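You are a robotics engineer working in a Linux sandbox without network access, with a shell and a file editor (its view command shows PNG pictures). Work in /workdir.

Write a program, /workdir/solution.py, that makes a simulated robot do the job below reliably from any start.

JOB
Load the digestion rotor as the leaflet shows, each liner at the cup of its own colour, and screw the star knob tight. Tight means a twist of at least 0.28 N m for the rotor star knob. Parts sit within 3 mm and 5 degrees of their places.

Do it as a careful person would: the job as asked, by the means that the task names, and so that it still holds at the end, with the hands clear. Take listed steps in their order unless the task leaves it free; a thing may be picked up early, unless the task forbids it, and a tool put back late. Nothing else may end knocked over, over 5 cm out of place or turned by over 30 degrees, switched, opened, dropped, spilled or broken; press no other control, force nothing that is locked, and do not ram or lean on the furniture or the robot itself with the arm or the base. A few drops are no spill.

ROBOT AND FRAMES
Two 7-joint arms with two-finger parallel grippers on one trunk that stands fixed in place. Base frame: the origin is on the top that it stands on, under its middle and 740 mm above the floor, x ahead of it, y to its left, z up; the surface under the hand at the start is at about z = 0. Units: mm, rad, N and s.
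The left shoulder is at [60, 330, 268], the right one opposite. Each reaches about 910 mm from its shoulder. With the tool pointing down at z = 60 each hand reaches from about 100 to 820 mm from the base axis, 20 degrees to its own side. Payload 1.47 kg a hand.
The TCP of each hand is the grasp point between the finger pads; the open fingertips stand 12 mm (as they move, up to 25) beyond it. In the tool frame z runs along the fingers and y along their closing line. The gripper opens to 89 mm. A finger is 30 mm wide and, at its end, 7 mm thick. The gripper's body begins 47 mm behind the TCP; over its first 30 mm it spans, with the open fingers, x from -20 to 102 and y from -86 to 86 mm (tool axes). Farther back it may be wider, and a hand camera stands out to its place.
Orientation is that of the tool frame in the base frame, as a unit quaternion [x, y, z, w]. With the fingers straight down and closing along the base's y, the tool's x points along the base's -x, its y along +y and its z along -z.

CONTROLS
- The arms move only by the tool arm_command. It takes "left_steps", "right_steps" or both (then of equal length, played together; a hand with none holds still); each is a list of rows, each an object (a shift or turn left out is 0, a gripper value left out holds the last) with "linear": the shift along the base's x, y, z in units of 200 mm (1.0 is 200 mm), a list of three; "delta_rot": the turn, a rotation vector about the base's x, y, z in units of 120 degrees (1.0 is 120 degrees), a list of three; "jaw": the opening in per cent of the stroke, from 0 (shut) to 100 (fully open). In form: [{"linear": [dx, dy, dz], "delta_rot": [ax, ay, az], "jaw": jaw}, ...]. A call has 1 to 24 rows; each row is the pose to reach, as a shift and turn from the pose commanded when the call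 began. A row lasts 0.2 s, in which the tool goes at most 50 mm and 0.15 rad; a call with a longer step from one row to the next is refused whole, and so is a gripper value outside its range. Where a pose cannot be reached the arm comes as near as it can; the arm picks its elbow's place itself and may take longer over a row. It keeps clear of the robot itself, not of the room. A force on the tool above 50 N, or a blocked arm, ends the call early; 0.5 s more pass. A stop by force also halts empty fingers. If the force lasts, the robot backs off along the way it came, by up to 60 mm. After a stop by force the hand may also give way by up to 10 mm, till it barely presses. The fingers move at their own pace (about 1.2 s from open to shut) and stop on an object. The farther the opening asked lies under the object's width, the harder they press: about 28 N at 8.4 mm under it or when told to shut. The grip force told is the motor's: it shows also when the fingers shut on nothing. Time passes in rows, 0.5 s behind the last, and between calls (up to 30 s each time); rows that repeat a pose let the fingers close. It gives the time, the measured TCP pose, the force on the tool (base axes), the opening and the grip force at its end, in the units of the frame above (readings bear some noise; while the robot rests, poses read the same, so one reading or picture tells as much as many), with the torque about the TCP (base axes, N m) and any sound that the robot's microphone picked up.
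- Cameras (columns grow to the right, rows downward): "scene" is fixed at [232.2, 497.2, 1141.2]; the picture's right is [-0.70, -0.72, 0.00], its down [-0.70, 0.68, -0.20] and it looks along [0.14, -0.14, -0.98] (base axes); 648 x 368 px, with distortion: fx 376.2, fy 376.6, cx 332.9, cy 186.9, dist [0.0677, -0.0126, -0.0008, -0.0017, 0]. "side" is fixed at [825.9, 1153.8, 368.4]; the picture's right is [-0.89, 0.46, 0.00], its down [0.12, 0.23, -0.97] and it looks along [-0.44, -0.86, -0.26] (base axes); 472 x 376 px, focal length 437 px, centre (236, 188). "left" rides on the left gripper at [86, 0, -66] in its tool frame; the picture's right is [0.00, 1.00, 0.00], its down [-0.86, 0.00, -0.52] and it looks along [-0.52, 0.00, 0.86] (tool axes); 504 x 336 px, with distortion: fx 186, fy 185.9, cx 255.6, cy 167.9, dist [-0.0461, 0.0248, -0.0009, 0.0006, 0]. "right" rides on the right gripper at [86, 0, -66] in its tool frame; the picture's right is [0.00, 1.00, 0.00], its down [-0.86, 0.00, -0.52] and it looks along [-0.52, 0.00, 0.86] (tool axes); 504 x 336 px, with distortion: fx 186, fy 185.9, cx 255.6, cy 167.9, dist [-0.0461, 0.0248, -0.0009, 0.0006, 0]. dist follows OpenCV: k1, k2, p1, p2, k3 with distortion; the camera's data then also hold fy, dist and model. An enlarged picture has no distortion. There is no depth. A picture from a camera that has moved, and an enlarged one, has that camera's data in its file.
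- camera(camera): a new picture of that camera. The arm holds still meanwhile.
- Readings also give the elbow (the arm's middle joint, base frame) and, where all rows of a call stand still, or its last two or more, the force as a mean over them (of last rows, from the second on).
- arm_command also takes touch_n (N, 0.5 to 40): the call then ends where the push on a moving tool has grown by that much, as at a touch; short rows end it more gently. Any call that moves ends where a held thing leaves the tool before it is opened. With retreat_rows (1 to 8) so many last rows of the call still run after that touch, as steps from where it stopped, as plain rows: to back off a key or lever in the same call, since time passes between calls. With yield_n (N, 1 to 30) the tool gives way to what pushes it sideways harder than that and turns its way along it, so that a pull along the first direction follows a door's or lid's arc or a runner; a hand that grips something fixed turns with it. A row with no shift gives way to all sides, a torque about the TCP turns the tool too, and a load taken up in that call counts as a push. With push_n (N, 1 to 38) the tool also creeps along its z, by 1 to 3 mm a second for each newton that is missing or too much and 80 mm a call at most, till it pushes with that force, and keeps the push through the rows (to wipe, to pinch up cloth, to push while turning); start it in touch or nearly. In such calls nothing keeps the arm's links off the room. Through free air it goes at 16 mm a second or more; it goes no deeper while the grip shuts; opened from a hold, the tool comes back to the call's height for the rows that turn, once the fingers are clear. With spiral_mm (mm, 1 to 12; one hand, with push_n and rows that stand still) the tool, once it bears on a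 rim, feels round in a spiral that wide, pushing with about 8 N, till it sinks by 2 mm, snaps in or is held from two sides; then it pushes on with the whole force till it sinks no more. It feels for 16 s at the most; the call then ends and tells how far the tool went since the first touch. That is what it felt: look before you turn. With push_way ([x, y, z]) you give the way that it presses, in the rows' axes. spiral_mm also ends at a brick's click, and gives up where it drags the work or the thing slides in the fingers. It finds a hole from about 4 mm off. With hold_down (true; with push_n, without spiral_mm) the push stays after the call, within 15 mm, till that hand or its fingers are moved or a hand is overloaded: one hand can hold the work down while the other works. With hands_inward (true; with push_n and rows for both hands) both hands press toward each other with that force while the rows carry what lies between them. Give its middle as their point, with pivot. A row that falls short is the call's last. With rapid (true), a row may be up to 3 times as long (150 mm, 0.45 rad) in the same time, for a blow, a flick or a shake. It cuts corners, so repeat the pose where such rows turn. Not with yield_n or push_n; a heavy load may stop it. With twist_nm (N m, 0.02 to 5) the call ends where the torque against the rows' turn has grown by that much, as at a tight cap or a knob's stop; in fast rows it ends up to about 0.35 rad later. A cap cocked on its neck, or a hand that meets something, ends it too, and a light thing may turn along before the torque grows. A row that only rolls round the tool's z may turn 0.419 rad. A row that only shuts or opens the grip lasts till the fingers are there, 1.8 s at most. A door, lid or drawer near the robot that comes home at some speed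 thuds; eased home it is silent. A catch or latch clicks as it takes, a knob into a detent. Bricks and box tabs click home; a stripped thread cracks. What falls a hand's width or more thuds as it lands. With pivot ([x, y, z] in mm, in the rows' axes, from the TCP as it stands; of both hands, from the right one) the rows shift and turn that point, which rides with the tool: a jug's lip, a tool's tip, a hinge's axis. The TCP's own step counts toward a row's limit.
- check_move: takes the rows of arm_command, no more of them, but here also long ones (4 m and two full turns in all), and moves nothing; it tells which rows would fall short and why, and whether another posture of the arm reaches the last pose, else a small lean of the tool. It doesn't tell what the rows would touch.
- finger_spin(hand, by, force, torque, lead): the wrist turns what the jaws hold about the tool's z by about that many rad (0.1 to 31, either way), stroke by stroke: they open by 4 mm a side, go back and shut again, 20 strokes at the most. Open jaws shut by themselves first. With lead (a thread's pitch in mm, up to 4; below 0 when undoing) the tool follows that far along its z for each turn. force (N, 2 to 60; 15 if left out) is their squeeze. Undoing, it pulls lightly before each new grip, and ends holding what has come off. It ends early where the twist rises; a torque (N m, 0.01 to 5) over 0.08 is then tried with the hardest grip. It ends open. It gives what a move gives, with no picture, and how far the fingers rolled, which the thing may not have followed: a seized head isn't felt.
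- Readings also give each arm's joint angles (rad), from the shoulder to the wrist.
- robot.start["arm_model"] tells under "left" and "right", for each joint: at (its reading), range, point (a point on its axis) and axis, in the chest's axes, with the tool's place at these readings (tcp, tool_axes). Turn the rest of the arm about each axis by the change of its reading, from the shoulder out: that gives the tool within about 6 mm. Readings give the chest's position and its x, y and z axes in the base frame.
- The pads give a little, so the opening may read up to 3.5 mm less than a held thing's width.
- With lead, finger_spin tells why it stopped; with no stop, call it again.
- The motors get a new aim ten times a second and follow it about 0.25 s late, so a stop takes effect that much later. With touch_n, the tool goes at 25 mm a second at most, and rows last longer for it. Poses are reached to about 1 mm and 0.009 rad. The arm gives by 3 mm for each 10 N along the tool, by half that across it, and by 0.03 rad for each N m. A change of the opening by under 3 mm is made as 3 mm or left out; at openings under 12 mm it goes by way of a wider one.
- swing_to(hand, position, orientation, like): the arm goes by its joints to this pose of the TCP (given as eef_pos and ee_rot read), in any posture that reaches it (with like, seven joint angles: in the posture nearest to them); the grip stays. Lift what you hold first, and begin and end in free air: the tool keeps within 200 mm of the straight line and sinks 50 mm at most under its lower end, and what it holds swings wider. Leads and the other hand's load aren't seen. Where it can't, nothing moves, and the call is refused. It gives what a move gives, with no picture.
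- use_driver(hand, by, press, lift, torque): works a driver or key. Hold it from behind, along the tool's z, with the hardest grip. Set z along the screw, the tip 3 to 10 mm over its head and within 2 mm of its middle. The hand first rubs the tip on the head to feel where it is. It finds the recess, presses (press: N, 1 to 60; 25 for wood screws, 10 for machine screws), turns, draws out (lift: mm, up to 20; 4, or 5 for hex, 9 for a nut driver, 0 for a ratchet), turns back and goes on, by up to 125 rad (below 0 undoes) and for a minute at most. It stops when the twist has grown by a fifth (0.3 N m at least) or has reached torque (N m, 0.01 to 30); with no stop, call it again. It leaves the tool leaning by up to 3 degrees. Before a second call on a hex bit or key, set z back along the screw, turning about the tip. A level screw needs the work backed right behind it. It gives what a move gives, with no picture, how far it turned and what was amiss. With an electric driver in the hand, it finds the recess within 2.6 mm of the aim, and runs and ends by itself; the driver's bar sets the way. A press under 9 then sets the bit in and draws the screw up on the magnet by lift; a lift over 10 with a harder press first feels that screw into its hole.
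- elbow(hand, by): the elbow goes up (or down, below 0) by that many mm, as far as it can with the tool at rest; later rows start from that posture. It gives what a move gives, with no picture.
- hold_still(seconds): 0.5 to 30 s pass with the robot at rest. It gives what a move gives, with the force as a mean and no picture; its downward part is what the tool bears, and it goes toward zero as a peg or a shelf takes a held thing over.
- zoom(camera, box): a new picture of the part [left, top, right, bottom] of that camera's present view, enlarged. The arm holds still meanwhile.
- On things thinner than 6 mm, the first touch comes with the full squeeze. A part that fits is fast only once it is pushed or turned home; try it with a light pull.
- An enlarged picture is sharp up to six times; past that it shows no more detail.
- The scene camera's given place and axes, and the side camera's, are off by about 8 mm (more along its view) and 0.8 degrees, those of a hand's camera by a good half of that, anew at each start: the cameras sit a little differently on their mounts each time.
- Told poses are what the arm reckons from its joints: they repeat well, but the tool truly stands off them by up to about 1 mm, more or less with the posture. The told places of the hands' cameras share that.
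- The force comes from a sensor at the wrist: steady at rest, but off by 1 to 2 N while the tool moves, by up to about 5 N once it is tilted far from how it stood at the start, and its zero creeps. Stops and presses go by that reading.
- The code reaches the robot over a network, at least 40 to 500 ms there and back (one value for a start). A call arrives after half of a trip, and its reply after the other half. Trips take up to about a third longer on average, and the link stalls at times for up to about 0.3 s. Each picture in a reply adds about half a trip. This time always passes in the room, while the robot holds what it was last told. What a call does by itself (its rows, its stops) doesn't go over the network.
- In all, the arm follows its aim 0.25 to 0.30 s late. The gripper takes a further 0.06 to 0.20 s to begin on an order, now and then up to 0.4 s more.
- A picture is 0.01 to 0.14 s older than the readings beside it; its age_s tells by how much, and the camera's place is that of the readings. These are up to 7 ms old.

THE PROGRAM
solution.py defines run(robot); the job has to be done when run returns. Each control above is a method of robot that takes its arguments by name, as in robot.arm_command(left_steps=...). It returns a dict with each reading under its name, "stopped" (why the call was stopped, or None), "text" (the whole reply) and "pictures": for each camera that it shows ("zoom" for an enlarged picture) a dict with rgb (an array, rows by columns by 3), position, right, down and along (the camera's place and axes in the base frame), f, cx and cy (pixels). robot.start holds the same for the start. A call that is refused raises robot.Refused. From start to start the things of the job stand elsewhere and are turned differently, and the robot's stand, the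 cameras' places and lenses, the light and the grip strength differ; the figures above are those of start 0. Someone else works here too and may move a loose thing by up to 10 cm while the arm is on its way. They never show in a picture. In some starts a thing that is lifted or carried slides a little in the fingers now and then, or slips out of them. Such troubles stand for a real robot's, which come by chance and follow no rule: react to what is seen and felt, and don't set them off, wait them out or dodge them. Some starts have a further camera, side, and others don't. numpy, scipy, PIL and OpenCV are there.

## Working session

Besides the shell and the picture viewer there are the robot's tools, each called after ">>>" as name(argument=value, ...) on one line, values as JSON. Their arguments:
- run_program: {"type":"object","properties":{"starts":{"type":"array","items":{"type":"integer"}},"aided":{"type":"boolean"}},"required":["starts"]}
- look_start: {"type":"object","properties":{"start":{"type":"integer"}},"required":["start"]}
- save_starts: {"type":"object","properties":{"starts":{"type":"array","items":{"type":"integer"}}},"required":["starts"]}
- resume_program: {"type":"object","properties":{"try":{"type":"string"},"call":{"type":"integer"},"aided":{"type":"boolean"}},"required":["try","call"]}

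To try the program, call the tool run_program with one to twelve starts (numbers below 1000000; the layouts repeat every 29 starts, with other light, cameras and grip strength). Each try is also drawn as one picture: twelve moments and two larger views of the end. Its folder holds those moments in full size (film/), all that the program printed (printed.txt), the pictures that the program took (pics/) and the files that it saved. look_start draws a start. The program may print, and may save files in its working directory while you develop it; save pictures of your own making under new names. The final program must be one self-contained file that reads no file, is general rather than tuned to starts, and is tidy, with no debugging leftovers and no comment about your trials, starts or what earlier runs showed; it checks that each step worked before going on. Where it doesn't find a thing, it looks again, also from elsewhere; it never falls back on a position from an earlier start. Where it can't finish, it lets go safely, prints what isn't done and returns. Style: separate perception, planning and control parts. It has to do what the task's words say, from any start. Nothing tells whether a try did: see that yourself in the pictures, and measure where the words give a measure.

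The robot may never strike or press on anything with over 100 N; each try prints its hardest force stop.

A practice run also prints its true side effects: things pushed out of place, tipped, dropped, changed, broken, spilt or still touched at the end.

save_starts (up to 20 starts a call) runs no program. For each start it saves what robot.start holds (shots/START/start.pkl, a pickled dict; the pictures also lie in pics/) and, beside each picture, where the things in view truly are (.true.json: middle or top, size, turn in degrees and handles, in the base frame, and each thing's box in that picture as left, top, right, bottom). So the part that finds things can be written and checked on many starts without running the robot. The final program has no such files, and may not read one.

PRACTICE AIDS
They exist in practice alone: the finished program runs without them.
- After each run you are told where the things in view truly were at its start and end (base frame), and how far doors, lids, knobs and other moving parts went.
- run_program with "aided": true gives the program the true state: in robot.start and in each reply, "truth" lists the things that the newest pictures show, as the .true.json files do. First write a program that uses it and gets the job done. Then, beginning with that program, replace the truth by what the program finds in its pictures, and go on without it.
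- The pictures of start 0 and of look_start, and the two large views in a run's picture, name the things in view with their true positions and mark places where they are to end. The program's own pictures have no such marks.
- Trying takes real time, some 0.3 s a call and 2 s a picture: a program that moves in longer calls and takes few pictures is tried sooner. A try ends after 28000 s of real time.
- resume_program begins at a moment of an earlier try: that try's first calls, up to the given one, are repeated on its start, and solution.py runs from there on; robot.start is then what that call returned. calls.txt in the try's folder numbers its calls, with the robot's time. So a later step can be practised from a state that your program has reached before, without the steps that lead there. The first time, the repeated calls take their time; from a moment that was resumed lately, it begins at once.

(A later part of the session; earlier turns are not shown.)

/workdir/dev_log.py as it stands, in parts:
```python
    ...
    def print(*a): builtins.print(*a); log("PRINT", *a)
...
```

```bash
cd /workdir && cp solution.py final_v1.py && cat > solution.py <<'EOF'
def run(robot):
    s = robot.start
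    print(s["text"][:1500])
    for c in ("scene", "side", "left", "right"):
        try:
            robot.camera(camera=c)
        except robot.Refused as e:
            print(c, e)
EOF
cat src/i_job.py | sed -n 1,480p
```

```text
# ======================================================================================
# The job
# ======================================================================================

class Unfinished(Exception):
    """The job can't be carried on."""


class RotorInDoubt(Trouble):
    """The rotor, or what is on it, is not as it was thought to be."""


class GripInDoubt(Trouble):
    """The held part may not sit in the fingers as it was thought to."""


class TableInDoubt(Trouble):
    """The hand has met something where nothing was thought to be."""


SETBACKS = Trouble, ValueError, cv2.error   # a fit that breaks down is tried again, too
SEAT_HEIGHTS = {SLEEVE: 14.0, LINER: 14.0, LID: 110.0, CROSS: 123.0, KNOB: 153.0}   # of a seated part's underside
AIMED_TWIST, LEAST_TWIST = 0.45, 0.36   # N m, both with a margin over the 0.28 that is asked
SUPPORTS = {LINER: SLEEVE, LID: LINER}
GOOD_PLAN = 6.0   # the worth from which no better plan is looked for
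HANDY = -10.0     # the worth from which a grip on a fallen part is likely to stand it up
SURE = 0.6   # the outline score from which a thing counts as seen


@dataclass(frozen=True)
class Seat:
    """Where a part belongs: at one of the four cups, or on the spindle."""
    kind: Kind
    cup: int = None
    colour: str = None

    def __str__(self):
        return self.kind.name + (f" at the {self.colour} cup" if self.colour else "")

    @property
    def pose(self):
        """In the rotor's frame."""
        middle = np.zeros(3) if self.cup is None else CUP_CIRCLE * toward(self.cup * np.pi / 2)
        return Pose.standing(*middle[:2], SEAT_HEIGHTS[self.kind])

    @property
    def rim(self):
        """The height at which the part's underside meets what it goes into or over."""
        if self.kind in SUPPORTS:
            return SEAT_HEIGHTS[SUPPORTS[self.kind]] + SUPPORTS[self.kind].height
        return CUP_TOP if self.kind is SLEEVE else SPINDLE_TOP

    @property
    def brink(self):
        """The height of the part's underside at which it is lined up, with the rim in view below it."""
        return self.rim + (55 if self.kind is CROSS else 35)

    @property
    def hover(self):
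        """The height at which the part's underside is carried over the rotor."""
        return max(OVER_ROTOR, self.brink)

    def let_go(self, hold):
        """How far over its seat a part is let go: fingers can't follow a liner all the way into its sleeve."""
        if self.kind is not LINER:
            return 0.0
        lowest = hold.inverse().place(hand_skin(GRIPS[LINER].width))[:, 2].min()
        return max(self.rim + 3.0 - self.pose.p[2] - lowest, 0.0)

    def holds(self, part):
        """Whether a part, with its pose in the rotor's frame, sits well within the tolerances."""
        off = part.middle - self.pose.place(part.kind.height / 2 * UP)
        askew = abs(wrap(part.pose.yaw, np.pi / 2)) if part.kind is CROSS else 0.0
        return level_distance(off, 0) < 2.7 and abs(off[2]) < 2.4 and max(part.pose.tilt, askew) < 0.06

    def bears(self, part):
        """Whether a part, with its pose in the rotor's frame, is on this seat, well or not."""
        off = part.pose.p - self.pose.p
        return part.pose.tilt < 0.1 and level_distance(off, 0) < 5 and -5 < off[2] < 13

    def takes(self, part):
        return part.kind is self.kind and (part.kind is not LINER or part.colour == self.colour)


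@dataclass
class Plan:
    """How a part is to be taken."""
    worth: float
    hand: Hand
    part: Thing
    tool: Pose
    width: float    # of the part where it is gripped
    spare: float = PICK_SPARE
    direct: bool = False   # whether this grip can also seat it


class Bench:
    """What is known of the table, and the looking that keeps it up to date."""

    def __init__(self, robot):
        self.robot = robot
        self.hands = [Hand(robot, side) for side in ("left", "right")]
        self.hand, self.idle = self.hands
        self.rotor = self.leaflet = self.colours = None
        self.doubt = 35.0
        self.loose = []     # parts on the table
        self.lost = []      # parts that are no longer where they were last seen
        self.loaded = {}    # seat: part, with its pose in the rotor's frame
        self.table = []     # spots where parts have stood

    # ---- What is known

    def assembly(self):
        return dict(zip(self.loaded, carried(self.rotor.pose, self.loaded.values())))

    def things(self):
        return [self.rotor, *self.assembly().values(), *self.loose]

    def room(self, other_arm=None):
        """What is in the way of the working arm, or of the idle one if the other arm's shape is given."""
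        other_arm = self.idle.shape() if other_arm is None else other_arm
        return Room(self.things() + self.lost + MAST + other_arm, self.leaflet, self.doubt)

    def room_for(self, hand):
        """What will be in a hand's way once it is the working one."""
        return self.room() if hand is self.hand else self.room(self.hand.arm.shape(self.berths(self.hand)[0]))

    def berths(self, hand):
        other = next(other for other in self.hands if other is not hand)
        return parking_poses(hand.arm, self.room([]), np.linspace(other.arm.shoulder, self.rotor.pose.p, 8))

    def screens(self, but=None):
        """What may hide a thing from the working hand's camera."""
        hand = self.hand
        near = [fingers(hand.tool, hand.gap)] + ([hand.load] if hand.held else [])
        return [thing for thing in self.things() + MAST + hand.shape(0.0)[:2] + near
                if but is None or thing.kind is not but.kind or np.linalg.norm(thing.pose.p - but.pose.p) > 12]

    def free_spots(self, arm, room):
        """Spots of the table to leave a part at, those with much room round them and easy to reach first."""
        spots = np.array([(a + b) / 2 for a, b in itertools.combinations_with_replacement(self.table, 2)]) * [1, 1, 0]
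        worth = np.minimum(room.distance(spots + 10 * UP), 90) - 0.03 * level_distance(spots, self.rotor.pose.p)
        worth -= 0.2 * np.maximum(np.abs(level_distance(spots, arm.shoulder) - 430) - 110, 0)
        chosen = []
        for spot in spots[np.argsort(-worth)]:
            if len(chosen) < 15 and all(level_distance(spot, other) > 50 for other in chosen):
                chosen.append(spot)
        return chosen

    def missing(self):
        """The kinds of which fewer parts are known than the kit has."""
        known = [*self.loose, *self.loaded.values(), *([self.hand.held] if self.hand.held else [])]
        return [kind for kind, count in KIT.items() if sum(part.kind is kind for part in known) < count]

    # ---- The first survey

    def survey(self):
        self.find_rotor_and_leaflet()
        self.hands.sort(key=lambda hand: level_distance(hand.arm.shoulder, self.rotor.pose.p))
        self.take_over(self.hands[0])
        pictures = []
        for picture in self.tour(self.rotor.pose.p, 350.0):
            pictures.append(picture)
            self.look_for_standing(picture)
        leaflet, evidence = refine_leaflet(pictures, self.leaflet)
        if evidence > 0.4:
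            self.leaflet, self.doubt = leaflet, 6.0
        self.search()

    def find_rotor_and_leaflet(self):
        pictures = [Picture(self.robot.start["pictures"][name]) for name in ("scene", "left", "right")]
        for roll in (0.0, 1.6, -1.6, None):
            self.leaflet, evidence = find_leaflet(pictures[-6:])
            centre = self.leaflet.place([0, -150, 0]) if evidence > 0.35 else np.array([350.0, 0, 0])
            pose, self.colours, score = max((find_rotor(picture, centre, 450) for picture in pictures[-3:]),
                                            key=lambda found: found[2])
            if evidence > 0.35 and score > 0.5:
                self.rotor = Thing(ROTOR, pose)
                return
            if roll is not None:
                for hand in self.hands:
                    start = polar(hand.arm, hand.tool)
                    with suppress(Trouble):
                        hand.follow([polar_leg(hand.arm, start, np.array([start[0], 300, 500, roll, 0, 0, 0]))])
                pictures += [Picture(self.robot.camera(camera="scene")["pictures"]["scene"])]
                pictures += [hand.picture() for hand in self.hands]
        raise Unfinished("the rotor and its leaflet were not found")

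    def take_over(self, hand):
        """Makes a hand the working one, with the other arm parked."""
        self.hand, self.idle = sorted(self.hands, key=lambda other: other is not hand)
        self.park(self.idle, self.room(hand.shape()))
        if not hand.calibrated:
            self.calibrate()

    def park(self, hand, room):
        for goal in self.berths(hand)[:12]:
            with suppress(Trouble):
                hand.travel(goal, room)
                return

    def visit(self, spot, height):
        """Takes the hand over a spot with its camera on four sides in turn, yielding at each."""
        rolls = np.array([-2.2, -0.75, 0.75, 2.2]) * (-1 if self.hand.arm.roll(self.hand.tool) > 0 else 1)
        for roll in rolls:
            goal = viewing_pose(self.hand.arm, self.room(), spot, height, roll, self.hand.skin())
            if goal is not None:
                with suppress(Trouble):
                    self.hand.travel(goal, self.room())
                    yield

    def tour(self, spot, height):
        return (self.hand.picture() for _ in self.visit(spot, height))

    def calibrate(self):
        """Finds how the hand's camera sits on its mount, and with that the rotor's true place."""
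        for height in (265.0, 310.0, 240.0, 285.0):
            self.hand.mount[:] = 0
            sightings = []
            for _ in self.visit(self.rotor.pose.p, height):
                picture = self.hand.close_up(self.rotor.pose.place(arc(115 if sightings else 140, 12, 16)[0]))
                rotor = self.sight_rotor(picture, 27.0)
                if rotor is not None:
                    sightings.append((picture, rotor))
                    self.rotor = Thing(ROTOR, Pose.standing(*rotor.pose.p[:2], yaw=rotor.pose.yaw))
            if len(sightings) >= 3:
                rotor, misfit = fit_mount(sightings, self.rotor, self.loaded.values())
                log("calibration", self.hand.side, self.hand.mount[:3] * 1e3, self.hand.mount[3:], misfit, [t.score for _, t in sightings])
                if misfit < 0.45:
                    self.rotor, self.hand.calibrated = rotor, True
                    return
        raise Unfinished("the rotor could not be measured")

    def sight_rotor(self, picture, depth):
        """The rotor as it appears in a picture, from a camera whose distance is in doubt by `depth`; or None."""
        riders = self.loaded.values()
        if riders:
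            rotor, colours = find_loaded_rotor(picture, self.rotor, riders, self.colours), self.colours
        else:
            pose, colours, _ = find_rotor(picture, self.rotor.pose.p, 130)
            quarter = colours.index(self.colours[0])
            rotor = Thing(ROTOR, pose @ Pose.standing(0, 0, yaw=quarter * np.pi / 2))
            colours = colours[quarter:] + colours[:quarter]
        rotor = settle_at_any_depth(picture, rotor, carried(rotor.pose, riders), 4.5, depth)
        rotor = fit_pose(picture, rotor, carried(rotor.pose, riders), HELD if depth else STANDING)
        log("sight rotor", rotor.score, rotor.pose.p, rotor.pose.yaw)
        if rotor.score < 0.4:
            return None
        self.colours = colours
        return rotor

    def check_rotor(self):
        """Looks at the rotor from above until it is seen; returns whether it has moved."""
        before = self.rotor.pose
        for _ in self.visit(before.p, 330.0):
            rotor = self.sight_rotor(self.hand.close_up(before.place(arc(200, 12, 16)[0])), 0.0)
            if rotor is not None:
                self.rotor = Thing(ROTOR, Pose.standing(*rotor.pose.p[:2], yaw=rotor.pose.yaw))
                return level_distance(rotor.pose.p, before.p) > 4 or abs(wrap(rotor.pose.yaw - before.yaw)) > 0.05
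        raise Unfinished("the rotor is no longer to be seen")

    # ---- Keeping track of the loose parts

    def bare_room(self):
        """What stands on the table and stays there when an arm moves."""
        return replace(self.room(), things=self.things() + MAST + [hand.shape(0.0)[0] for hand in self.hands])

    def admit(self, picture, part):
        """Counts a part in if a close-up bears it out and it is none of those already known."""
        if part.kind is LINER:
            part.colour = band_colour(picture, part, self.screens())
        known = [*self.loose, *self.assembly().values()]
        named = part.kind is not LINER or part.colour not in [other.colour for other in known] + [None]
        apart = all(np.linalg.norm(part.middle - other.middle) > 24 for other in known)
        solid = part.stands or part.kind is CROSS or see_through(picture, part, self.things()) < 0.85
        log("found", part.kind.name, part.middle, np.degrees(part.pose.tilt), part.score, part.colour, coloured_like(picture, part), apart, "" if part.stands else see_through(picture, part, self.things()))
        if part.score > SURE and named and apart and solid and coloured_like(picture, part):
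            self.loose.append(part)
            self.lost = [other for other in self.lost if other.kind in self.missing()]
            return True
        return False

    def look_for_standing(self, picture):
        """Adds the missing parts that a wide picture hints at."""
        room = self.bare_room()
        hints = find_parts(picture, self.missing(), self.rotor.pose.p, 640, self.screens(), room.could_stand)
        for hint in [hint for hint in hints if hint.score > 0.35][:20]:
            if hint.kind in self.missing() and room.in_front(hint.top, picture.pose.p):
                close = self.hand.close_up(thing_skin(hint))
                part = fit_pose(close, settle(close, hint, self.screens(), 7.5, any_yaw=True), self.screens(), STANDING)
                if self.admit(close, part) and not self.lost:
                    self.table.append(part.pose.p)

    def look_for_fallen(self, spot):
        """Adds the lost parts that lie round a spot, on the table or on other things."""
        room, screens = self.bare_room(), self.screens()
        picture = self.hand.close_up(spot * [1, 1, 0] + arc(190.0, 20.0, 16)[0])
        eye = picture.pose.p
        debug_picture(picture, [], [], "search")

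        def could_lie(middles):
            return (room.distance(middles, 30.0) > 5) & ~hidden(middles, eye, room.things) & room.in_front(middles, eye)

        near_rotor = level_distance(spot, self.rotor.pose.p) <= 150
        for perched, kind in itertools.product((False, True) if near_rotor else (False,), KIT):
            if not any(part.kind is kind for part in self.lost):
                continue
            search = (self.rotor.pose.p, 120.0, PERCHES) if perched else (spot, 240.0, RESTS[kind])
            for hint in find_fallen(picture, kind, *search, could_lie)[:4]:
                log("fallen?", kind.name, hint.middle, np.degrees(hint.pose.tilt), hint.score)
                if kind in self.missing():
                    close = self.hand.close_up(thing_skin(hint, 1.3))
                    part = settle_fallen(close, hint, screens, 8.0)
                    debug_picture(close, [part], screens, "fallen")
                    if shown_share(close, part, screens) > 0.5:
                        self.admit(close, part)

    def review(self, picture):
        """Brings the parts that a picture shows well up to date; those that are gone are looked for in it."""
        for part in list(self.loose):
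            screens = self.screens(part)
            if picture.scale(part.top) < 0.5 or level_distance(part.top, picture.pose.p) > 260 \
                    or shown_share(picture, part, screens) < (0.7 if part.stands else 0.5):
                continue
            if part.stands:
                view, seen = picture, fit_pose(picture, settle(picture, part, screens, 6.0), screens, STANDING)
                seen.pose = Pose.standing(*seen.pose.p[:2], yaw=seen.pose.yaw)
            else:
                view = self.hand.close_up(thing_skin(part, 1.3))
                seen = find_again(view, part, screens, 8.0)
                log("review fallen", seen.kind.name, seen.middle, seen.middle - part.middle, np.degrees(seen.pose.tilt), seen.score)
                debug_picture(view, [seen], screens, "review")
            if seen.score > 0.7 or seen.score > (0.35 if part.stands else 0.5) and coloured_like(view, seen):
                part.pose, part.score = seen.pose, seen.score
            else:
                log("gone", part.kind.name, part.pose.p, seen.score)
                self.loose.remove(part)
                self.lost.append(part)
        if self.missing():
            self.look_for_standing(picture)

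    def look_round(self, spot, all_sides=False):
        """Looks at a spot from one side after another, until all parts are known or, if asked, from all sides."""
        for picture in self.tour(spot, 320.0):
            self.review(picture)
            if self.lost:
                self.look_for_fallen(spot)
            if not (all_sides or self.missing()):
                return

    def search(self, far=True):
        """Looks round the spots where parts were lost and then, if `far`, all over the table, until all are known."""
        spots = [part.pose.p for part in self.lost]
        if far:
            grid = self.leaflet.place([(across, back, 0) for across in (-560, -190, 190, 560) for back in (-380, -20)])
            spots += sorted([self.rotor.pose.p, *grid], key=lambda spot: level_distance(spot, self.rotor.pose.p))
        for spot in spots:
            if self.missing():
                self.look_round(spot)


class Loader:
    """The steps of the leaflet."""
    TRIES = 10

    def __init__(self, bench):
        self.bench = bench
        self.checked = set()   # seats whose parts were seen to sit well
        self.tried = []        # tool poses that the present step has used
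        self.twist = None      # of the knob, once it is tight

    @property
    def hand(self):
        return self.bench.hand

    def seats(self):
        """All seats in the leaflet's order; within a step, the cup that is most hemmed in by the robot comes first."""
        bench = self.bench
        cups = sorted(enumerate(bench.colours), key=lambda cup: level_distance(
            bench.rotor.pose.place(Seat(SLEEVE, *cup).pose.p), bench.hands[0].arm.shoulder))
        return [Seat(kind, *cup) for kind in (SLEEVE, LINER, LID) for cup in cups] + [Seat(CROSS), Seat(KNOB)]

    def work(self):
        """Goes through the steps in their order, trying again after any trouble."""
        troubles = Counter()
        while self.twist is None:
            seat = next((seat for seat in self.seats() if seat not in self.checked), None)
            try:
                if seat is None:
                    self.twist = self.tighten()
                else:
                    self.load(seat)
            except SETBACKS as trouble:
                log("TRACE", "" if isinstance(trouble, Trouble) else __import__("traceback").format_exc())
                print(f"{seat or 'tightening'}: {trouble}")
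                troubles[seat] += 1
                if troubles[seat] == self.TRIES:
                    raise Unfinished(f"{self.TRIES} tries at one step failed")
                with suppress(*SETBACKS):
                    self.recover(seat, trouble)

    def load(self, seat):
        if self.hand.held:
            self.check_grip()
            if not (seat.takes(self.hand.held) and self.put_options(self.hand, seat, self.hand.held, self.hand.width)):
                self.set_aside()
        if self.hand.held is None:
            self.fetch(seat)
        if seat not in self.bench.loaded:
            self.insert(seat)
        self.inspect(seat)
        self.checked.add(seat)
        self.tried.clear()
        self.hand.wary = False

    @contextmanager
    def trying(self, tool):
        """Notes a tool pose that leads to trouble."""
        try:
            yield
        except Trouble:
            self.tried.append(tool)
            raise

    def untried_first(self, hand, options):
        """Ranks (worth, tool pose) pairs anew, so that a second try differs from the first.

        Where the arm fell short, it is to differ in the lean or in the hand.
        """
        def doubts(tool):
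            balked = [other for other in hand.balked if np.linalg.norm(tool.p - other.p) < 40]
            same_lean = sum(abs(tool.tilt - other.tilt) < 0.08 for other in balked)
            return sum(tool.is_near(other, 15.0, 0.15) for other in self.tried) + len(balked) + same_lean

        return sorted(((worth - 8 * doubts(tool), tool) for worth, tool in options), key=lambda option: -option[0])

    # ---- Taking a part

    def put_options(self, hand, seat, held, width, room=None):
        """Tool poses at which a hand seats a part held in this way, best first."""
        rotor, let_go = self.bench.rotor.pose, seat.let_go(held.pose)
        if -held.pose.R[2, 2] < np.cos(0.15 if seat.kind is KNOB else 0.65) or let_go > 32:
            return []
        place = rotor @ seat.pose.raised(let_go)
        outward = None if seat.cup is None else heading(place.p - rotor.p)
        room = (room or self.bench.room()).cleared(place.p, SLEEVE, LINER)
        turns = QUARTER_TURNS if seat.kind is CROSS else ANY_TURN
        gap, rise = width + RELEASE_SPARE, seat.hover - place.p[2]
        return self.untried_first(hand, put_poses(hand.arm, room, held.pose, gap, place, turns, rise, outward))

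    def plans(self, hand, seat, parts):
        """Ways for a hand to take one of these standing parts for a seat."""
        plans, room, grip = [], self.bench.room_for(hand), GRIPS[seat.kind]
        styles = [(12 * abs(lean) + 9 * grip.depths.index(depth), lean, depth)
                  for lean in np.radians(LEANS) for depth in grip.depths]
        for cost, lean, depth in sorted(styles, key=lambda style: style[0]):
            if any(plan.worth > max(11 - cost, 0) for plan in plans):
                break
            for part in parts:
                picks = self.untried_first(hand, pick_poses(hand.arm, room, part, lean, depth))
                for worth, tool in picks[:3 if part.kind is CROSS else 1]:
                    puts = self.put_options(hand, seat, held_by(tool, part), grip.width, room)
                    worth = (min(worth, puts[0][0]) if puts else worth - 45) - cost - 4 * self.bench.hands.index(hand)
                    plans.append(Plan(worth, hand, part, tool, grip.width, direct=bool(puts)))
        return plans

    def best_plan(self, seat, parts):
        """The best way to take one of these standing parts, or None. The arm nearer to the rotor is asked first."""
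        plans = []
        for hand in self.bench.hands:
            if not any(plan.worth > GOOD_PLAN for plan in plans):
                plans += self.plans(hand, seat, parts)
        return max(plans, key=lambda plan: plan.worth, default=None)

    def righting_options(self, hand, part, spare=PICK_SPARE):
        room = self.bench.room_for(hand)
        spots = self.bench.free_spots(hand.arm, room)
        return self.untried_first(hand, righting_poses(hand.arm, room, part, spare, spots))
```

>>> resume_program(try="054_start186", call=376)

```text
start 186: the program ran to its end; ended at 741 s after 4 calls; force stops 0; side effects: dr knob is still touched; picture: runs/055_start186/film.png
truly, at the start (base frame, mm): digestion rotor middle [253.0, 204.0, 84.0], turned -66.0 degrees; pressure sleeve middle [377.0, 88.0, 42.0], turned 38.0 degrees; red banded liner middle [162.0, -63.0, 52.0], turned -68.0 degrees; liner lid middle [370.0, 355.0, 14.0], turned 99.0 degrees; pressure sleeve middle [446.0, 234.0, 42.0], turned -117.0 degrees; yellow banded liner middle [196.0, -14.0, 52.0], turned 60.0 degrees; liner lid middle [563.0, 280.0, 14.0], turned 94.0 degrees; pressure sleeve middle [471.0, 166.0, 42.0], turned 122.0 degrees; green banded liner middle [322.0, -31.0, 52.0], turned -64.0 degrees; liner lid middle [192.0, 413.0, 14.0], turned -52.0 degrees; pressure sleeve middle [450.0, 445.0, 42.0], turned -35.0 degrees; blue banded liner middle [252.0, -96.0, 52.0], turned -78.0 degrees; liner lid middle [86.0, 147.0, 14.0], turned -91.0 degrees; rotor clamping cross middle [606.0, 464.0, 15.0], turned -144.0 degrees; rotor star knob middle [35.0, -132.0, 11.0], turned -67.0 degrees; leaflet middle [511.0, -62.0, 133.0], turned -135.0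 degrees
truly, at the end (base frame, mm): digestion rotor middle [253.0, 204.0, 84.0], turned -66.0 degrees; pressure sleeve middle [201.0, 224.0, 56.0], turned -33.0 degrees; red banded liner middle [200.0, 224.0, 66.0], turned -16.0 degrees; liner lid middle [201.0, 224.0, 124.0], turned -41.0 degrees; pressure sleeve middle [234.0, 151.0, 56.0], turned 172.0 degrees; liner lid middle [274.0, 256.0, 124.0], turned 84.0 degrees; pressure sleeve middle [306.0, 184.0, 56.0], turned 110.0 degrees; green banded liner middle [306.0, 184.0, 66.0], turned -30.0 degrees; liner lid middle [306.0, 184.0, 124.0], turned -113.0 degrees; pressure sleeve middle [273.0, 256.0, 56.0], turned -16.0 degrees; blue banded liner middle [273.0, 256.0, 66.0], turned 20.0 degrees; liner lid middle [234.0, 151.0, 124.0], turned -61.0 degrees; rotor clamping cross middle [254.0, 203.0, 138.0], turned 114.0 degrees; rotor star knob middle [36.0, -132.0, 132.0], turned -67.0 degrees; weighing paper box middle [112.0, -494.0, 25.0], turned -129.0 degrees
time: 738.4
left_eef_pos: [-328.4, 555.5, 499.8]
left_ee_rot: [0.26, 0.966, 0.001, 0.001]
left_contact_force: [0.5, 0.0, 0.4]
left_mean force: [0.53, -0.05, 0.39]
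left_moment: [-0.02, 0.08, 0.0]
left_finger_gap: 57.6
left_finger_force: 0.0
left_joint angles: [-2.246, 0.101, -0.419, 1.121, 0.045, 1.93, -0.031]
left_elbow: [-5.0, 376.9, 554.9]
right_eef_pos: [33.8, -130.9, 153.5]
right_ee_rot: [0.26, 0.949, -0.048, 0.169]
right_contact_force: [-0.6, -0.1, -0.6]
right_mean force: [-0.47, -0.22, -0.54]
right_moment: [0.0, -0.1, -0.01]
right_finger_gap: 41.6
right_finger_force: 21.0
right_joint angles: [2.187, -0.674, -0.237, 2.805, -0.349, 1.319, -0.442]
right_elbow: [153.2, -439.1, 529.1]
right joints allow a turn about the tool's z of: [0.349, -3.142]
chest position: [0.3, -0.0, 268.0]
chest axes: [[1.0, 0.0, 0.0], [0.0, 1.0, 0.0], [0.0, 0.0, 1.0]]
hardest press of base, trunk or arm so far: 74 N
stops so far: 1
```

```bash
cd /workdir && sed -n 345,378p runs/054_start186/calls.txt | tr '\n' ';'; ls runs/055_start186/pics; sed -n 480,950p src/i_job.py
```

```text
345 652.1 s swing_to;346 654.6 s swing_to;347 656.4 s swing_to;348 659.0 s swing_to;349 660.8 s swing_to;350 667.2 s arm_command;351 667.6 s zoom;352 673.5 s arm_command;353 673.9 s zoom;354 678.8 s arm_command;355 680.4 s elbow;356 680.8 s zoom;357 685.5 s arm_command;358 685.9 s zoom;359 688.7 s arm_command;360 693.5 s arm_command;361 694.8 s arm_command;362 695.2 s camera;363 698.0 s arm_command;364 707.6 s arm_command;365 716.8 s arm_command;366 718.5 s elbow;367 718.8 s camera;368 719.5 s check_move;369 721.1 s arm_command;370 726.0 s arm_command;371 726.4 s zoom;372 728.8 s arm_command;373 729.2 s zoom;374 731.1 s arm_command;375 732.7 s arm_command;376 738.4 s arm_command;377 738.8 s zoom;378 764.3 s arm_command;426_scene.json
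426_scene.png
427_side.json
427_side.png
428_left.json
428_left.png
429_right.json
429_right.png
        return self.untried_first(hand, righting_poses(hand.arm, room, part, spare, spots))

    def righting_plan(self):
        """The best way to take a part that has fallen, or has landed on something; or None."""
        fallen, plans = [part for part in self.bench.loose if not part.stands], []
        for part in fallen:
            if part.upright and (plan := self.best_plan(self.seat_of(part), [part])):
                return replace(plan, direct=False)
        for hand, spare, part in itertools.product(self.bench.hands, (PICK_SPARE, 7.0), fallen):
            if not part.upright and not any(plan.worth > HANDY for plan in plans):
                cost = 6 * self.bench.hands.index(hand) + 0.5 * (PICK_SPARE - spare)
                plans += [Plan(worth - cost, hand, part, tool, GRIPS[part.kind].girth, spare)
                          for worth, tool in self.righting_options(hand, part, spare)[:1]]
        return max(plans, key=lambda plan: plan.worth, default=None)

    def clearing_plan(self, parts):
        """A way to take away the standing part that is nearest to one of these; or None."""
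        def nearness(other):
            return min(distance_to(part, thing_skin(other)).min() for part in parts)

        for other in sorted((other for other in self.bench.loose if other.stands and other not in parts), key=nearness):
            plan = self.best_plan(self.seat_of(other), [other]) if nearness(other) < 70 else None
            if plan is not None:
                return replace(plan, direct=False)
        return None

    def seat_of(self, part):
        return next(seat for seat in self.seats() if seat.takes(part) and seat not in self.bench.loaded)

    def count_in_seated(self):
        """Counts as loaded what was taken for loose, but is on its seat."""
        bench = self.bench
        for seat, part in itertools.product(self.seats(), list(bench.loose)):
            rider = carried(bench.rotor.pose.inverse(), [part])[0]
            if seat not in bench.loaded and seat.takes(part) and seat.bears(rider):
                bench.loose.remove(part)
                bench.loaded[seat] = rider

    def fetch(self, seat):
        """Takes a part for an empty seat.

        Before that it stands up what has fallen, and moves what is in the way or badly placed.
        """
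        bench, looked_again = self.bench, False
        for _ in range(10):
            if seat not in bench.loaded and not any(map(seat.takes, bench.loose)):
                bench.search()
            self.count_in_seated()
            if seat in bench.loaded:
                return
            parts = list(filter(seat.takes, bench.loose))
            if not parts:
                raise Unfinished(f"no part was found for the {seat}")
            standing = [part for part in parts if part.stands]
            plan = self.righting_plan() or self.best_plan(seat, standing) or self.clearing_plan(parts)
            if plan is None:
                if looked_again:
                    raise Unfinished(f"the part for the {seat} is out of reach")
                bench.look_round(parts[0].pose.p, all_sides=True)
                looked_again = True
                continue
            log("choice", plan.hand.side, plan.worth, plan.direct)
            if plan.hand is not self.hand:
                bench.take_over(plan.hand)
            self.pick(plan)
            if plan.direct:
                return
            self.set_aside()
        raise Trouble("no grip was found that can seat the part")

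    def pick(self, plan):
        """Goes over a part, looks at it afresh, grips it and lifts it."""
        bench, hand, part = self.bench, self.hand, plan.part
        planned, gap = replace(part), plan.width + plan.spare
        hand.set_gap(gap)
        with self.trying(plan.tool):
            hand.travel(plan.tool.raised(OVER_PARTS), bench.room())
        bench.review(hand.picture())
        if part not in bench.loose:
            raise Trouble("the part is no longer where it was")
        if planned.upright and part.upright:
            if part.kind.period:
                tool = part.pose @ planned.pose.inverse() @ plan.tool
            else:
                tool = plan.tool.shifted(part.pose.p - planned.pose.p)
            options = best_descents(hand.arm, bench.room().without(part), [tool], gap, OVER_PARTS)
        else:
            options = [] if planned.upright else self.righting_options(hand, part, plan.spare)
        if not options:
            raise Trouble("the way down to the part is not free")
        tool = max(options, key=lambda option: option[0] + 4 * option[1].is_near(plan.tool, 15.0, 0.15))[1]
        log("pick", part.kind.name, part.colour, part.pose.p, "moved", part.middle - planned.middle, part.score, polar(hand.arm, tool))
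        with self.trying(tool):
            if not tool.is_near(plan.tool, 15.0, 0.15):
                hand.travel(tool.raised(OVER_PARTS), bench.room())
            self.grip(part, tool, plan.width)
            self.unstick()
            bench.loose.remove(part)
            hand.move(tool.raised(OVER_PARTS), 30.0)
        self.check_grip()

    def grip(self, part, tool, width):
        """Comes straight down on a part and closes on it, with a look just over it and, if it stands, beside it."""
        hand = self.hand
        hand.check_way(tool)
        hand.move(tool.raised(hand.tool.p[2] - tool.p[2]))
        brink = thing_skin(part)[:, 2].max() + 8 - tool.place(hand.skin())[:, 2].min()
        for stop in (tool.raised(brink), tool):
            if hand.feel_down(stop, touch=5.0) and hand.tool.p[2] > tool.p[2] + 2.0:
                raise TableInDoubt("the hand met something on the way down")
            if stop is not tool or part.stands:
                seen = self.confirm(part)
        hand.close_on(width, 16.0 if part.toppled and part.kind.small else None)
        held = held_by(hand.tool, seen)
        hand.held = held.shifted(held.middle * [0, -1, 0])

    def confirm(self, part):
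        """The part from close by, if it is still where the fingers are heading."""
        picture, screens = self.hand.close_up(thing_skin(part, 1.3)), self.bench.screens(part)
        seen = fit_pose(picture, settle(picture, part, screens, 3.0), screens, STANDING if part.stands else LEANING)
        if seen.score < 0.4 and not part.stands:
            seen = find_again(picture, part, screens, 4.0)
        log("confirm", part.kind.name, seen.score, seen.middle - part.middle, shown_share(picture, part, screens))
        debug_picture(picture, [seen], screens, "confirm")
        if seen.score < 0.4 or level_distance(seen.middle, part.middle) > 4.5:
            raise Trouble("the part is no longer where it was")
        return seen

    def unstick(self):
        """Lifts a gripped part a little, and leaves it if it doesn't come freely."""
        hand = self.hand
        tool = hand.tool
        if hand.play(straight(tool, tool.raised(12), 4.0), touch_n=10.0) and hand.grips:
            hand.play([tool, tool])
            hand.release()
            raise Trouble("the part does not come free")

    def check_grip(self):
        if not self.hand.grips:
            raise Trouble("the part has left the fingers")

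    # ---- Setting a part down

    def set_down_pose(self):
        """A tool pose that leaves the held part on the table, as upright and as easy to take again as may be."""
        hand, room = self.hand, self.bench.room()
        gap, spots = hand.width + RELEASE_SPARE, self.bench.free_spots(hand.arm, room)
        for tilt, rest in rests_of(hand.held, gap):
            lying, tools = tilt > 1.3, []
            turns = ANY_TURN[::4] if lying else ANY_TURN
            for spot in spots:
                options = put_poses(hand.arm, room, rest.inverse(), gap, Pose.standing(*spot), turns, OVER_PARTS)
                for _, tool in self.untried_first(hand, options)[:6 if lying else 1]:
                    part = carried(tool, [hand.held])[0]
                    if room.distance(thing_skin(part), 30.0).min() > 12:
                        tools.append(tool)
                        if self.is_handy(part):
                            return tool
            if tools:
                return tools[0]
        raise Unfinished(f"there is no free spot to set the {hand.held.kind.name} down")

    def is_handy(self, part):
        """Whether one grip would take a part on from there: to its seat or, if it lies, to standing."""
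        if part.upright:
            plan = self.best_plan(self.seat_of(part), [part.shifted(-part.lowest * UP)])
            return plan is not None and plan.direct
        return not part.kind.long or any(worth > HANDY for worth, _ in self.righting_options(self.hand, part))

    def glance_at_held(self):
        """Brings the held part's pose up to date if it can be made out."""
        hand = self.hand
        with suppress(Trouble):
            self.measure_held(hand.close_up(thing_skin(hand.load, 1.5)))
        self.check_grip()

    def set_aside(self):
        """Leaves the held part on the table."""
        bench, hand = self.bench, self.hand
        self.glance_at_held()
        planned = self.set_down_pose()
        place = planned @ hand.held.pose
        log("set down", hand.held.kind.name, place.p, np.degrees(place.tilt), polar(hand.arm, planned))
        with self.trying(planned):
            hand.travel(planned.raised(OVER_PARTS), bench.room())
            self.glance_at_held()
            tool = place @ hand.held.pose.inverse()
            if not tool.is_near(planned, 8.0, 0.06):
                raise Trouble("the part has slid in the fingers")
            hand.check_way(tool)
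            hand.move(tool.raised(30), 25.0)
            hand.feel_down(tool.raised(-tool.place(hand_skin(round(hand.gap)))[:, 2].min() - 5), [tool.p[2]])
        self.check_grip()
        part = hand.load
        log("  down", hand.tool.p - tool.p, hand.read("contact_force"), hand.read("joint angles"))
        hand.release()
        if part.upright and abs(part.lowest) < 6:
            bench.loose.append(replace(part, pose=Pose.standing(*part.pose.p[:2], yaw=part.pose.yaw)))
        else:
            bench.lost.append(part)
        hand.move(tool.raised(OVER_PARTS), 30.0)
        bench.search(far=False)

    # ---- Seating a part

    def measure_held(self, picture):
        hand = self.hand
        self.check_grip()
        shade = fingers(hand.tool, hand.gap - 4.0)   # right beside the pads, a part's edges are lost in their shade
        seen = find_held(picture, hand.load, hand.tool, [shade])
        change = hand.held.pose.inverse() @ hand.tool.inverse() @ seen.pose  # dev
        log("held", seen.score, "shift", change.p, "turn", Rotation.from_matrix(change.R).as_rotvec(degrees=True), "gap", hand.gap)
        debug_picture(picture, [seen], [shade], "held")
        if seen.score < (0.5 if seen.pose.is_near(hand.load.pose, 4.0, 0.1) else SURE):
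            raise GripInDoubt("the part in the fingers could not be made out")
        hand.held = replace(hand.held, pose=hand.tool.inverse() @ seen.pose)

    def measure(self, picture, thing, slack):
        screens = self.bench.screens(thing)
        seen = fit_pose(picture, settle(picture, thing, screens, 4.5), screens, slack)
        log("measure", thing.kind.name, seen.score, "shift", seen.pose.p - thing.pose.p, "top", seen.top - thing.top, "tilt", np.degrees(seen.pose.tilt))
        debug_picture(picture, [seen], screens, "measure")
        if seen.score < 0.35:
            raise RotorInDoubt(f"the {thing.kind.name} is not where it was")
        return seen

    def aim(self, seat, place, whole):
        """Measures the held part and its seat in one picture; returns the part's pose when seated."""
        bench, hand = self.bench, self.hand
        below = replace(seat, kind=SUPPORTS.get(seat.kind))
        support = bench.rotor if whole or below not in bench.loaded else bench.assembly()[below]
        picture = hand.close_up(np.vstack([thing_skin(hand.load), thing_skin(support)]))
        self.measure_held(picture)
        seen = self.measure(picture, support, STANDING if support is bench.rotor else LEANING)
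        if support is bench.rotor:
            bench.rotor = replace(seen, pose=Pose.standing(*seen.pose.p, yaw=seen.pose.yaw))
            middle = bench.rotor.pose.place(seat.pose.p)
        else:
            middle = seen.top + (seat.pose.p[2] - seat.rim) * UP
            ideal = (bench.rotor.pose.place(seat.pose.p) - middle) * [1, 1, 0]
            middle += ideal * min(0.4 / np.linalg.norm(ideal), 1.0)
        yaw = place.yaw - (wrap(place.yaw - bench.rotor.pose.yaw, np.pi / 2) if seat.kind is CROSS else 0)
        return Pose.standing(*middle, yaw=yaw)

    def insert(self, seat):
        """Takes the held part to its seat, lowers it by feel, and lets go."""
        bench, hand = self.bench, self.hand
        place = self.line_up(seat)
        over_seat = self.lower(seat, place @ hand.held.pose.inverse())
        if seat.kind is KNOB:
            # The thread is started before the fingers open, so that the knob stays on.
            turnable = free_turns(hand.arm, bench.room(), hand.tool)[1] * KNOB_STEP
            hand.twist(max(turnable, -4.5), axis=place.p, push_n=5.0)
            log("  twisted", hand.load.pose.p - place.p, hand.read("contact_force"))
        pose = hand.load.pose.raised(0.0 if seat.kind is KNOB else -over_seat)
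        bench.loaded[seat] = replace(hand.held, pose=bench.rotor.pose.inverse() @ pose)
        hand.release()
        hand.move(hand.tool.raised(max(70.0, OVER_ROTOR + 25 - hand.tool.p[2])), 20.0)

    def line_up(self, seat):
        """Brings the held part straight over its seat; returns the part's pose when seated."""
        hand = self.hand
        options = self.put_options(hand, seat, hand.held, hand.width)
        if not options:
            raise Trouble("this grip can't seat the part")
        if seat.kind is KNOB:
            options.sort(key=lambda option: -min(hand.arm.roll(option[1]), 2.1) - min(option[0], 8))
        tool = options[0][1]
        self.tried.append(tool)
        log("put", seat, options[0][0], polar(hand.arm, tool))
        place = tool @ hand.held.pose
        hand.travel(tool.raised(seat.hover - place.p[2]), self.bench.room())
        place = self.aim(seat, place, whole=True)
        for _ in range(3):
            hand.move(place.raised(seat.brink - place.p[2]) @ hand.held.pose.inverse(), 25.0)
            place = self.aim(seat, place, whole=False)
            log("  off", hand.load.pose.p - place.p, np.degrees(hand.load.pose.tilt), hand.read("joint angles"))
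            if level_distance(hand.load.pose.p, place.p) < 1.5 and hand.load.pose.tilt < 0.03:
                break
        return place

    def lower(self, seat, tool):
        """Lowers the held part toward the tool pose that seats it; returns how far over its seat it has stopped."""
        hand, above = self.hand, self.hand.tool.p[2]
        hand.check_way(tool.raised(seat.let_go(hand.held.pose)))
        rim = tool.p[2] + seat.rim - seat.pose.p[2]
        hand.move(tool.raised(rim - tool.p[2] + 8), 15.0)
        edges = [rim, tool.p[2]] + {CROSS: [tool.p[2] + 15], KNOB: [rim - 5]}.get(seat.kind, [])
        free = THREAD_LENGTH if seat.kind is KNOB else seat.let_go(hand.held.pose)
        beyond = 0.0 if seat.kind is LINER and free > 2 else 5.0
        touched = False
        for touch in (4.0, 7.0, 10.0, 10.0):   # a part that only rubs on the way goes on
            touched |= hand.feel_down(tool.raised(free - beyond), edges, touch)
            self.check_grip()
            if hand.tool.p[2] < tool.p[2] + free + 1.5 or hand.read("contact_force")[2] > 6:
                break
        short = hand.tool.p[2] - tool.p[2] - free
        log("  down", touched, "short", short, hand.tool.p - tool.p, hand.read("contact_force"), hand.gap)
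        if short <= 3.5 and (touched or free):
            return free + short
        hand.move(hand.tool.raised(above - hand.tool.p[2]), 10.0)
        if short > 3.5:
            raise GripInDoubt(f"the part stopped {short:.0f} mm short of its seat")
        raise RotorInDoubt("the part did not meet its seat")

    def sight(self, seat):
        """Measures a loaded part from where the hand is or, failing that, from other sides."""
        bench, hand = self.bench, self.hand
        for _ in itertools.chain([None], bench.visit(bench.assembly()[seat].pose.p, 265.0)):
            part = bench.assembly()[seat]
            with suppress(Trouble):
                picture = hand.close_up(thing_skin(part))
                seen = self.measure_knob(picture, part) if seat.kind is KNOB else self.measure(picture, part, LEANING)
                log("  coloured", coloured_like(picture, seen))
                plain = SURE if seat.kind is KNOB else 0.75
                if seen.score > plain or seen.score > 0.5 and coloured_like(picture, seen):
                    bench.loaded[seat] = replace(seen, pose=bench.rotor.pose.inverse() @ seen.pose)
                    return seen
        return None

    def inspect(self, seat):
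        """Checks that a part sits in its place, and takes it out again if not."""
        bench, hand = self.bench, self.hand
        part = self.sight(seat)
        if part is None:
            bench.lost.append(bench.assembly()[seat])
            del bench.loaded[seat]
            raise Trouble("the part is not in its seat")
        log("  seated", seat, bench.loaded[seat].pose.p - seat.pose.p, np.degrees(part.pose.tilt))
        if seat.kind is KNOB or seat.holds(bench.loaded[seat]):
            return
        room = bench.room().cleared(part.pose.p, SLEEVE, LINER, part.kind)
        for lean in np.radians(LEANS):
            for _, tool in pick_poses(hand.arm, room, part, lean, GRIPS[part.kind].depths[-1])[:1]:
                rise = seat.hover - part.pose.p[2]
                hand.set_gap(GRIPS[part.kind].width + RELEASE_SPARE)
                hand.travel(tool.raised(rise), bench.room())
                self.grip(part, tool, GRIPS[part.kind].width)
                self.unstick()
                del bench.loaded[seat]
                hand.move(tool.raised(rise), 8.0)
                raise Trouble("the part sat off its place")
        raise Unfinished(f"the {seat} sits off its place")

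    # ---- The knob

    def measure_knob(self, picture, knob):
        """The knob on the spindle, at any height of the thread and any turn."""
        screens = self.bench.screens(knob)
        guesses = [replace(knob, pose=Pose.standing(*knob.pose.p[:2], SEAT_HEIGHTS[KNOB] + height))
                   for height in np.arange(0, THREAD_LENGTH + 1, 1.5)]
        seen = best_scoring(settle(picture, guess, screens, 4.5, any_yaw=True) for guess in guesses)
        seen = fit_pose(picture, seen, screens, UPRIGHT)
        log("knob off axis", seen.pose.p - self.bench.rotor.pose.p)
        log("measure knob", seen.score, seen.pose.p - knob.pose.p, seen.pose.p[2], seen.pose.yaw)
        debug_picture(picture, [seen], screens, "knob")
        if seen.score < 0.35:
            raise Trouble("the knob could not be made out")
        return seen

    def tighten(self):
        """Runs the knob down its thread, stroke by stroke, and tightens it; returns the twist."""
        bench, hand, seat = self.bench, self.hand, Seat(KNOB)
        knob = self.sight(seat)
        if knob is None:
            self.checked.discard(seat)
            raise Trouble("the knob is not to be seen on the spindle")
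        room = bench.room().cleared(knob.pose.p, KNOB)
        grips = pick_poses(hand.arm, room, knob, 0.0, 13.0, rise=70.0)
        if not grips:
            raise Unfinished("the knob is out of the hand's reach")
        wrench = Wrench(hand, grips[0][1], *free_turns(hand.arm, room, grips[0][1]))
        log("wrench", wrench.stroke, knob.pose.p[2])
        hand.set_gap(GRIPS[KNOB].width + PICK_SPARE)
        hand.travel(wrench.tool.raised(70), bench.room())
        hand.move(wrench.tool.raised(25), 25.0)
        if hand.feel_down(wrench.tool, touch=5.0):
            raise RotorInDoubt("the hand met something on the way down")
        twist, left = 0.0, knob.pose.p[2] - seat.pose.p[2]
        for _ in range(80):
            if wrench.run(slowly=left - wrench.sunk < 2.0):
                twist = wrench.tighten(AIMED_TWIST)
            if twist >= LEAST_TWIST or wrench.sunk > left + 4.0:
                break
        hand.set_gap(GRIPS[KNOB].width + PICK_SPARE)
        hand.move(hand.tool.raised(70), 20.0)
        if twist < LEAST_TWIST:
            raise Trouble("the knob did not come tight")
        if self.sight(seat) is None or abs(bench.loaded[seat].pose.p[2] - seat.pose.p[2]) > 2.4:
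            raise Trouble("the knob is tight but not down on the cross")
        return twist

    # ---- After trouble

    def recover(self, seat, trouble):
        """Gets the hand back into free air, and the knowledge of the table up to date."""
        bench, hand = self.bench, self.hand
        spot, dropped = hand.tool.p, hand.held and not hand.grips
        if dropped:
            part, hand.held = hand.load, None
            log("lost at", part.pose.p, hand.gap)
            if level_distance(part.pose.p, bench.rotor.pose.p) < 150:
                self.doubt_last_step()
            if seat and seat.takes(part) and level_distance(part.pose.p, bench.rotor.pose.place(seat.pose.p)) < 12:
                bench.loaded[seat] = replace(part, pose=seat.pose)
            else:
                bench.lost.append(replace(part, pose=Pose.standing(*part.pose.p[:2])))
        self.back_off()
        bench.review(hand.picture())
        if isinstance(trouble, (RotorInDoubt, GripInDoubt)) and bench.check_rotor():
            self.doubt_last_step()
        if isinstance(trouble, TableInDoubt) or dropped and bench.lost:
            bench.look_round(spot, all_sides=True)
        if hand.held is None:
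            bench.search(far=False)
        elif isinstance(trouble, GripInDoubt):
            self.set_aside()

    def doubt_last_step(self):
        """Has the parts that lie uppermost on the rotor inspected again."""
        kinds = [seat.kind for seat in self.bench.loaded]
        self.checked = {seat for seat in self.checked if seat.kind is not kinds[-1]}

    def back_off(self):
        """Opens empty fingers, and lifts the hand over the parts on the table."""
        hand = self.hand
        if hand.held is None:
            hand.set_gap(max(hand.gap + 3, hand.width + RELEASE_SPARE))
        lowest = hand.tool.place(hand.skin())[:, 2].min()
        with suppress(Trouble):
            if lowest < OVER_PARTS:
                hand.move(hand.tool.raised(OVER_PARTS - lowest), 20.0)

    # ---- The end

    def outstanding(self):
        """The steps that are not done."""
        if self.bench.rotor is None:
            return ["everything"]
        return [str(seat) for seat in self.seats() if seat not in self.checked] + ["tightening the knob"]

    def stand_back(self):
        """Sets down what is still held, and takes the hand well clear of the things."""
        hand = self.hand
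        for _ in range(3):
            if hand.held and hand.grips:
                with suppress(Unfinished, *SETBACKS):
                    self.back_off()
                    self.set_aside()
        with suppress(Trouble):
            if hand.held and hand.grips:
                hand.feel_down(hand.tool.raised(-hand.load.lowest - 5))
                hand.release()
            hand.held = None
            self.back_off()
            hand.move(hand.tool.raised(max(OVER_ROTOR + 120 - hand.tool.p[2], 0)))
        if self.bench.rotor is not None:
            self.bench.park(hand, self.bench.room())


def run(robot):
    loader = Loader(Bench(robot))
    try:
        loader.bench.survey()
        log("parts", [(part.kind.name, part.colour, part.pose.p.round()[:2].tolist()) for part in loader.bench.loose], loader.bench.missing())
        loader.work()
        print(f"The rotor is loaded and the knob tightened to {loader.twist:.2f} N m.")
    except (Unfinished, *SETBACKS) as reason:
        print(f"Stopped because {reason}. Not done: {', '.join(loader.outstanding())}.")
    loader.stand_back()
```

>>> resume_program(try="054_start186", call=360)

```text
start 186: the program ran to its end; ended at 696 s after 4 calls; force stops 0; side effects: none; picture: runs/056_start186/film.png
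truly, at the start (base frame, mm): digestion rotor middle [253.0, 204.0, 84.0], turned -66.0 degrees; pressure sleeve middle [377.0, 88.0, 42.0], turned 38.0 degrees; red banded liner middle [162.0, -63.0, 52.0], turned -68.0 degrees; liner lid middle [370.0, 355.0, 14.0], turned 99.0 degrees; pressure sleeve middle [446.0, 234.0, 42.0], turned -117.0 degrees; yellow banded liner middle [196.0, -14.0, 52.0], turned 60.0 degrees; liner lid middle [563.0, 280.0, 14.0], turned 94.0 degrees; pressure sleeve middle [471.0, 166.0, 42.0], turned 122.0 degrees; green banded liner middle [322.0, -31.0, 52.0], turned -64.0 degrees; liner lid middle [192.0, 413.0, 14.0], turned -52.0 degrees; pressure sleeve middle [450.0, 445.0, 42.0], turned -35.0 degrees; blue banded liner middle [252.0, -96.0, 52.0], turned -78.0 degrees; liner lid middle [86.0, 147.0, 14.0], turned -91.0 degrees; rotor clamping cross middle [606.0, 464.0, 15.0], turned -144.0 degrees; rotor star knob middle [35.0, -132.0, 11.0], turned -67.0 degrees; leaflet middle [511.0, -62.0, 133.0], turned -135.0 degrees
truly, at the end (base frame, mm): digestion rotor middle [253.0, 204.0, 84.0], turned -66.0 degrees; pressure sleeve middle [201.0, 224.0, 56.0], turned -33.0 degrees; red banded liner middle [200.0, 224.0, 66.0], turned -16.0 degrees; liner lid middle [201.0, 224.0, 124.0], turned -41.0 degrees; pressure sleeve middle [234.0, 151.0, 56.0], turned 172.0 degrees; liner lid middle [274.0, 256.0, 124.0], turned 84.0 degrees; pressure sleeve middle [306.0, 184.0, 56.0], turned 110.0 degrees; green banded liner middle [306.0, 184.0, 66.0], turned -30.0 degrees; liner lid middle [306.0, 184.0, 124.0], turned -113.0 degrees; pressure sleeve middle [273.0, 256.0, 56.0], turned -16.0 degrees; blue banded liner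 middle [273.0, 256.0, 66.0], turned 20.0 degrees; liner lid middle [234.0, 151.0, 124.0], turned -61.0 degrees; rotor clamping cross middle [254.0, 203.0, 138.0], turned 114.0 degrees; rotor star knob middle [35.0, -132.0, 11.0], turned -67.0 degrees; weighing paper box middle [112.0, -494.0, 25.0], turned -129.0 degrees
time: 693.5
left_eef_pos: [-328.5, 555.6, 499.8]
left_ee_rot: [0.26, 0.966, 0.001, 0.001]
left_contact_force: [0.6, -0.1, 0.4]
left_moment: [0.01, 0.09, 0.0]
left_finger_gap: 57.6
left_finger_force: 0.0
left_joint angles: [-2.246, 0.101, -0.419, 1.121, 0.045, 1.93, -0.031]
left_elbow: [-5.0, 377.0, 555.0]
right_eef_pos: [46.2, -77.7, 168.1]
right_ee_rot: [0.97, 0.232, -0.071, 0.016]
right_contact_force: [-0.8, -0.2, -0.1]
right_moment: [0.02, -0.14, -0.02]
right_finger_gap: 56.1
right_finger_force: 0.0
right_joint angles: [2.046, -0.754, -0.506, 2.78, -0.225, 1.112, 1.309]
right_elbow: [158.9, -467.0, 512.9]
right joints allow a turn about the tool's z of: [3.142, -1.745]
the right forearm leant on something, up to 74 N
chest position: [0.3, -0.0, 268.0]
chest axes: [[1.0, 0.0, 0.0], [0.0, 1.0, 0.0], [0.0, 0.0, 1.0]]
hardest press of base, trunk or arm so far: 74 N
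stops so far: 1
stopped in row 14 (right hand): the arm was blocked (forearm on something outside); the commanded pose is now the measured one
```

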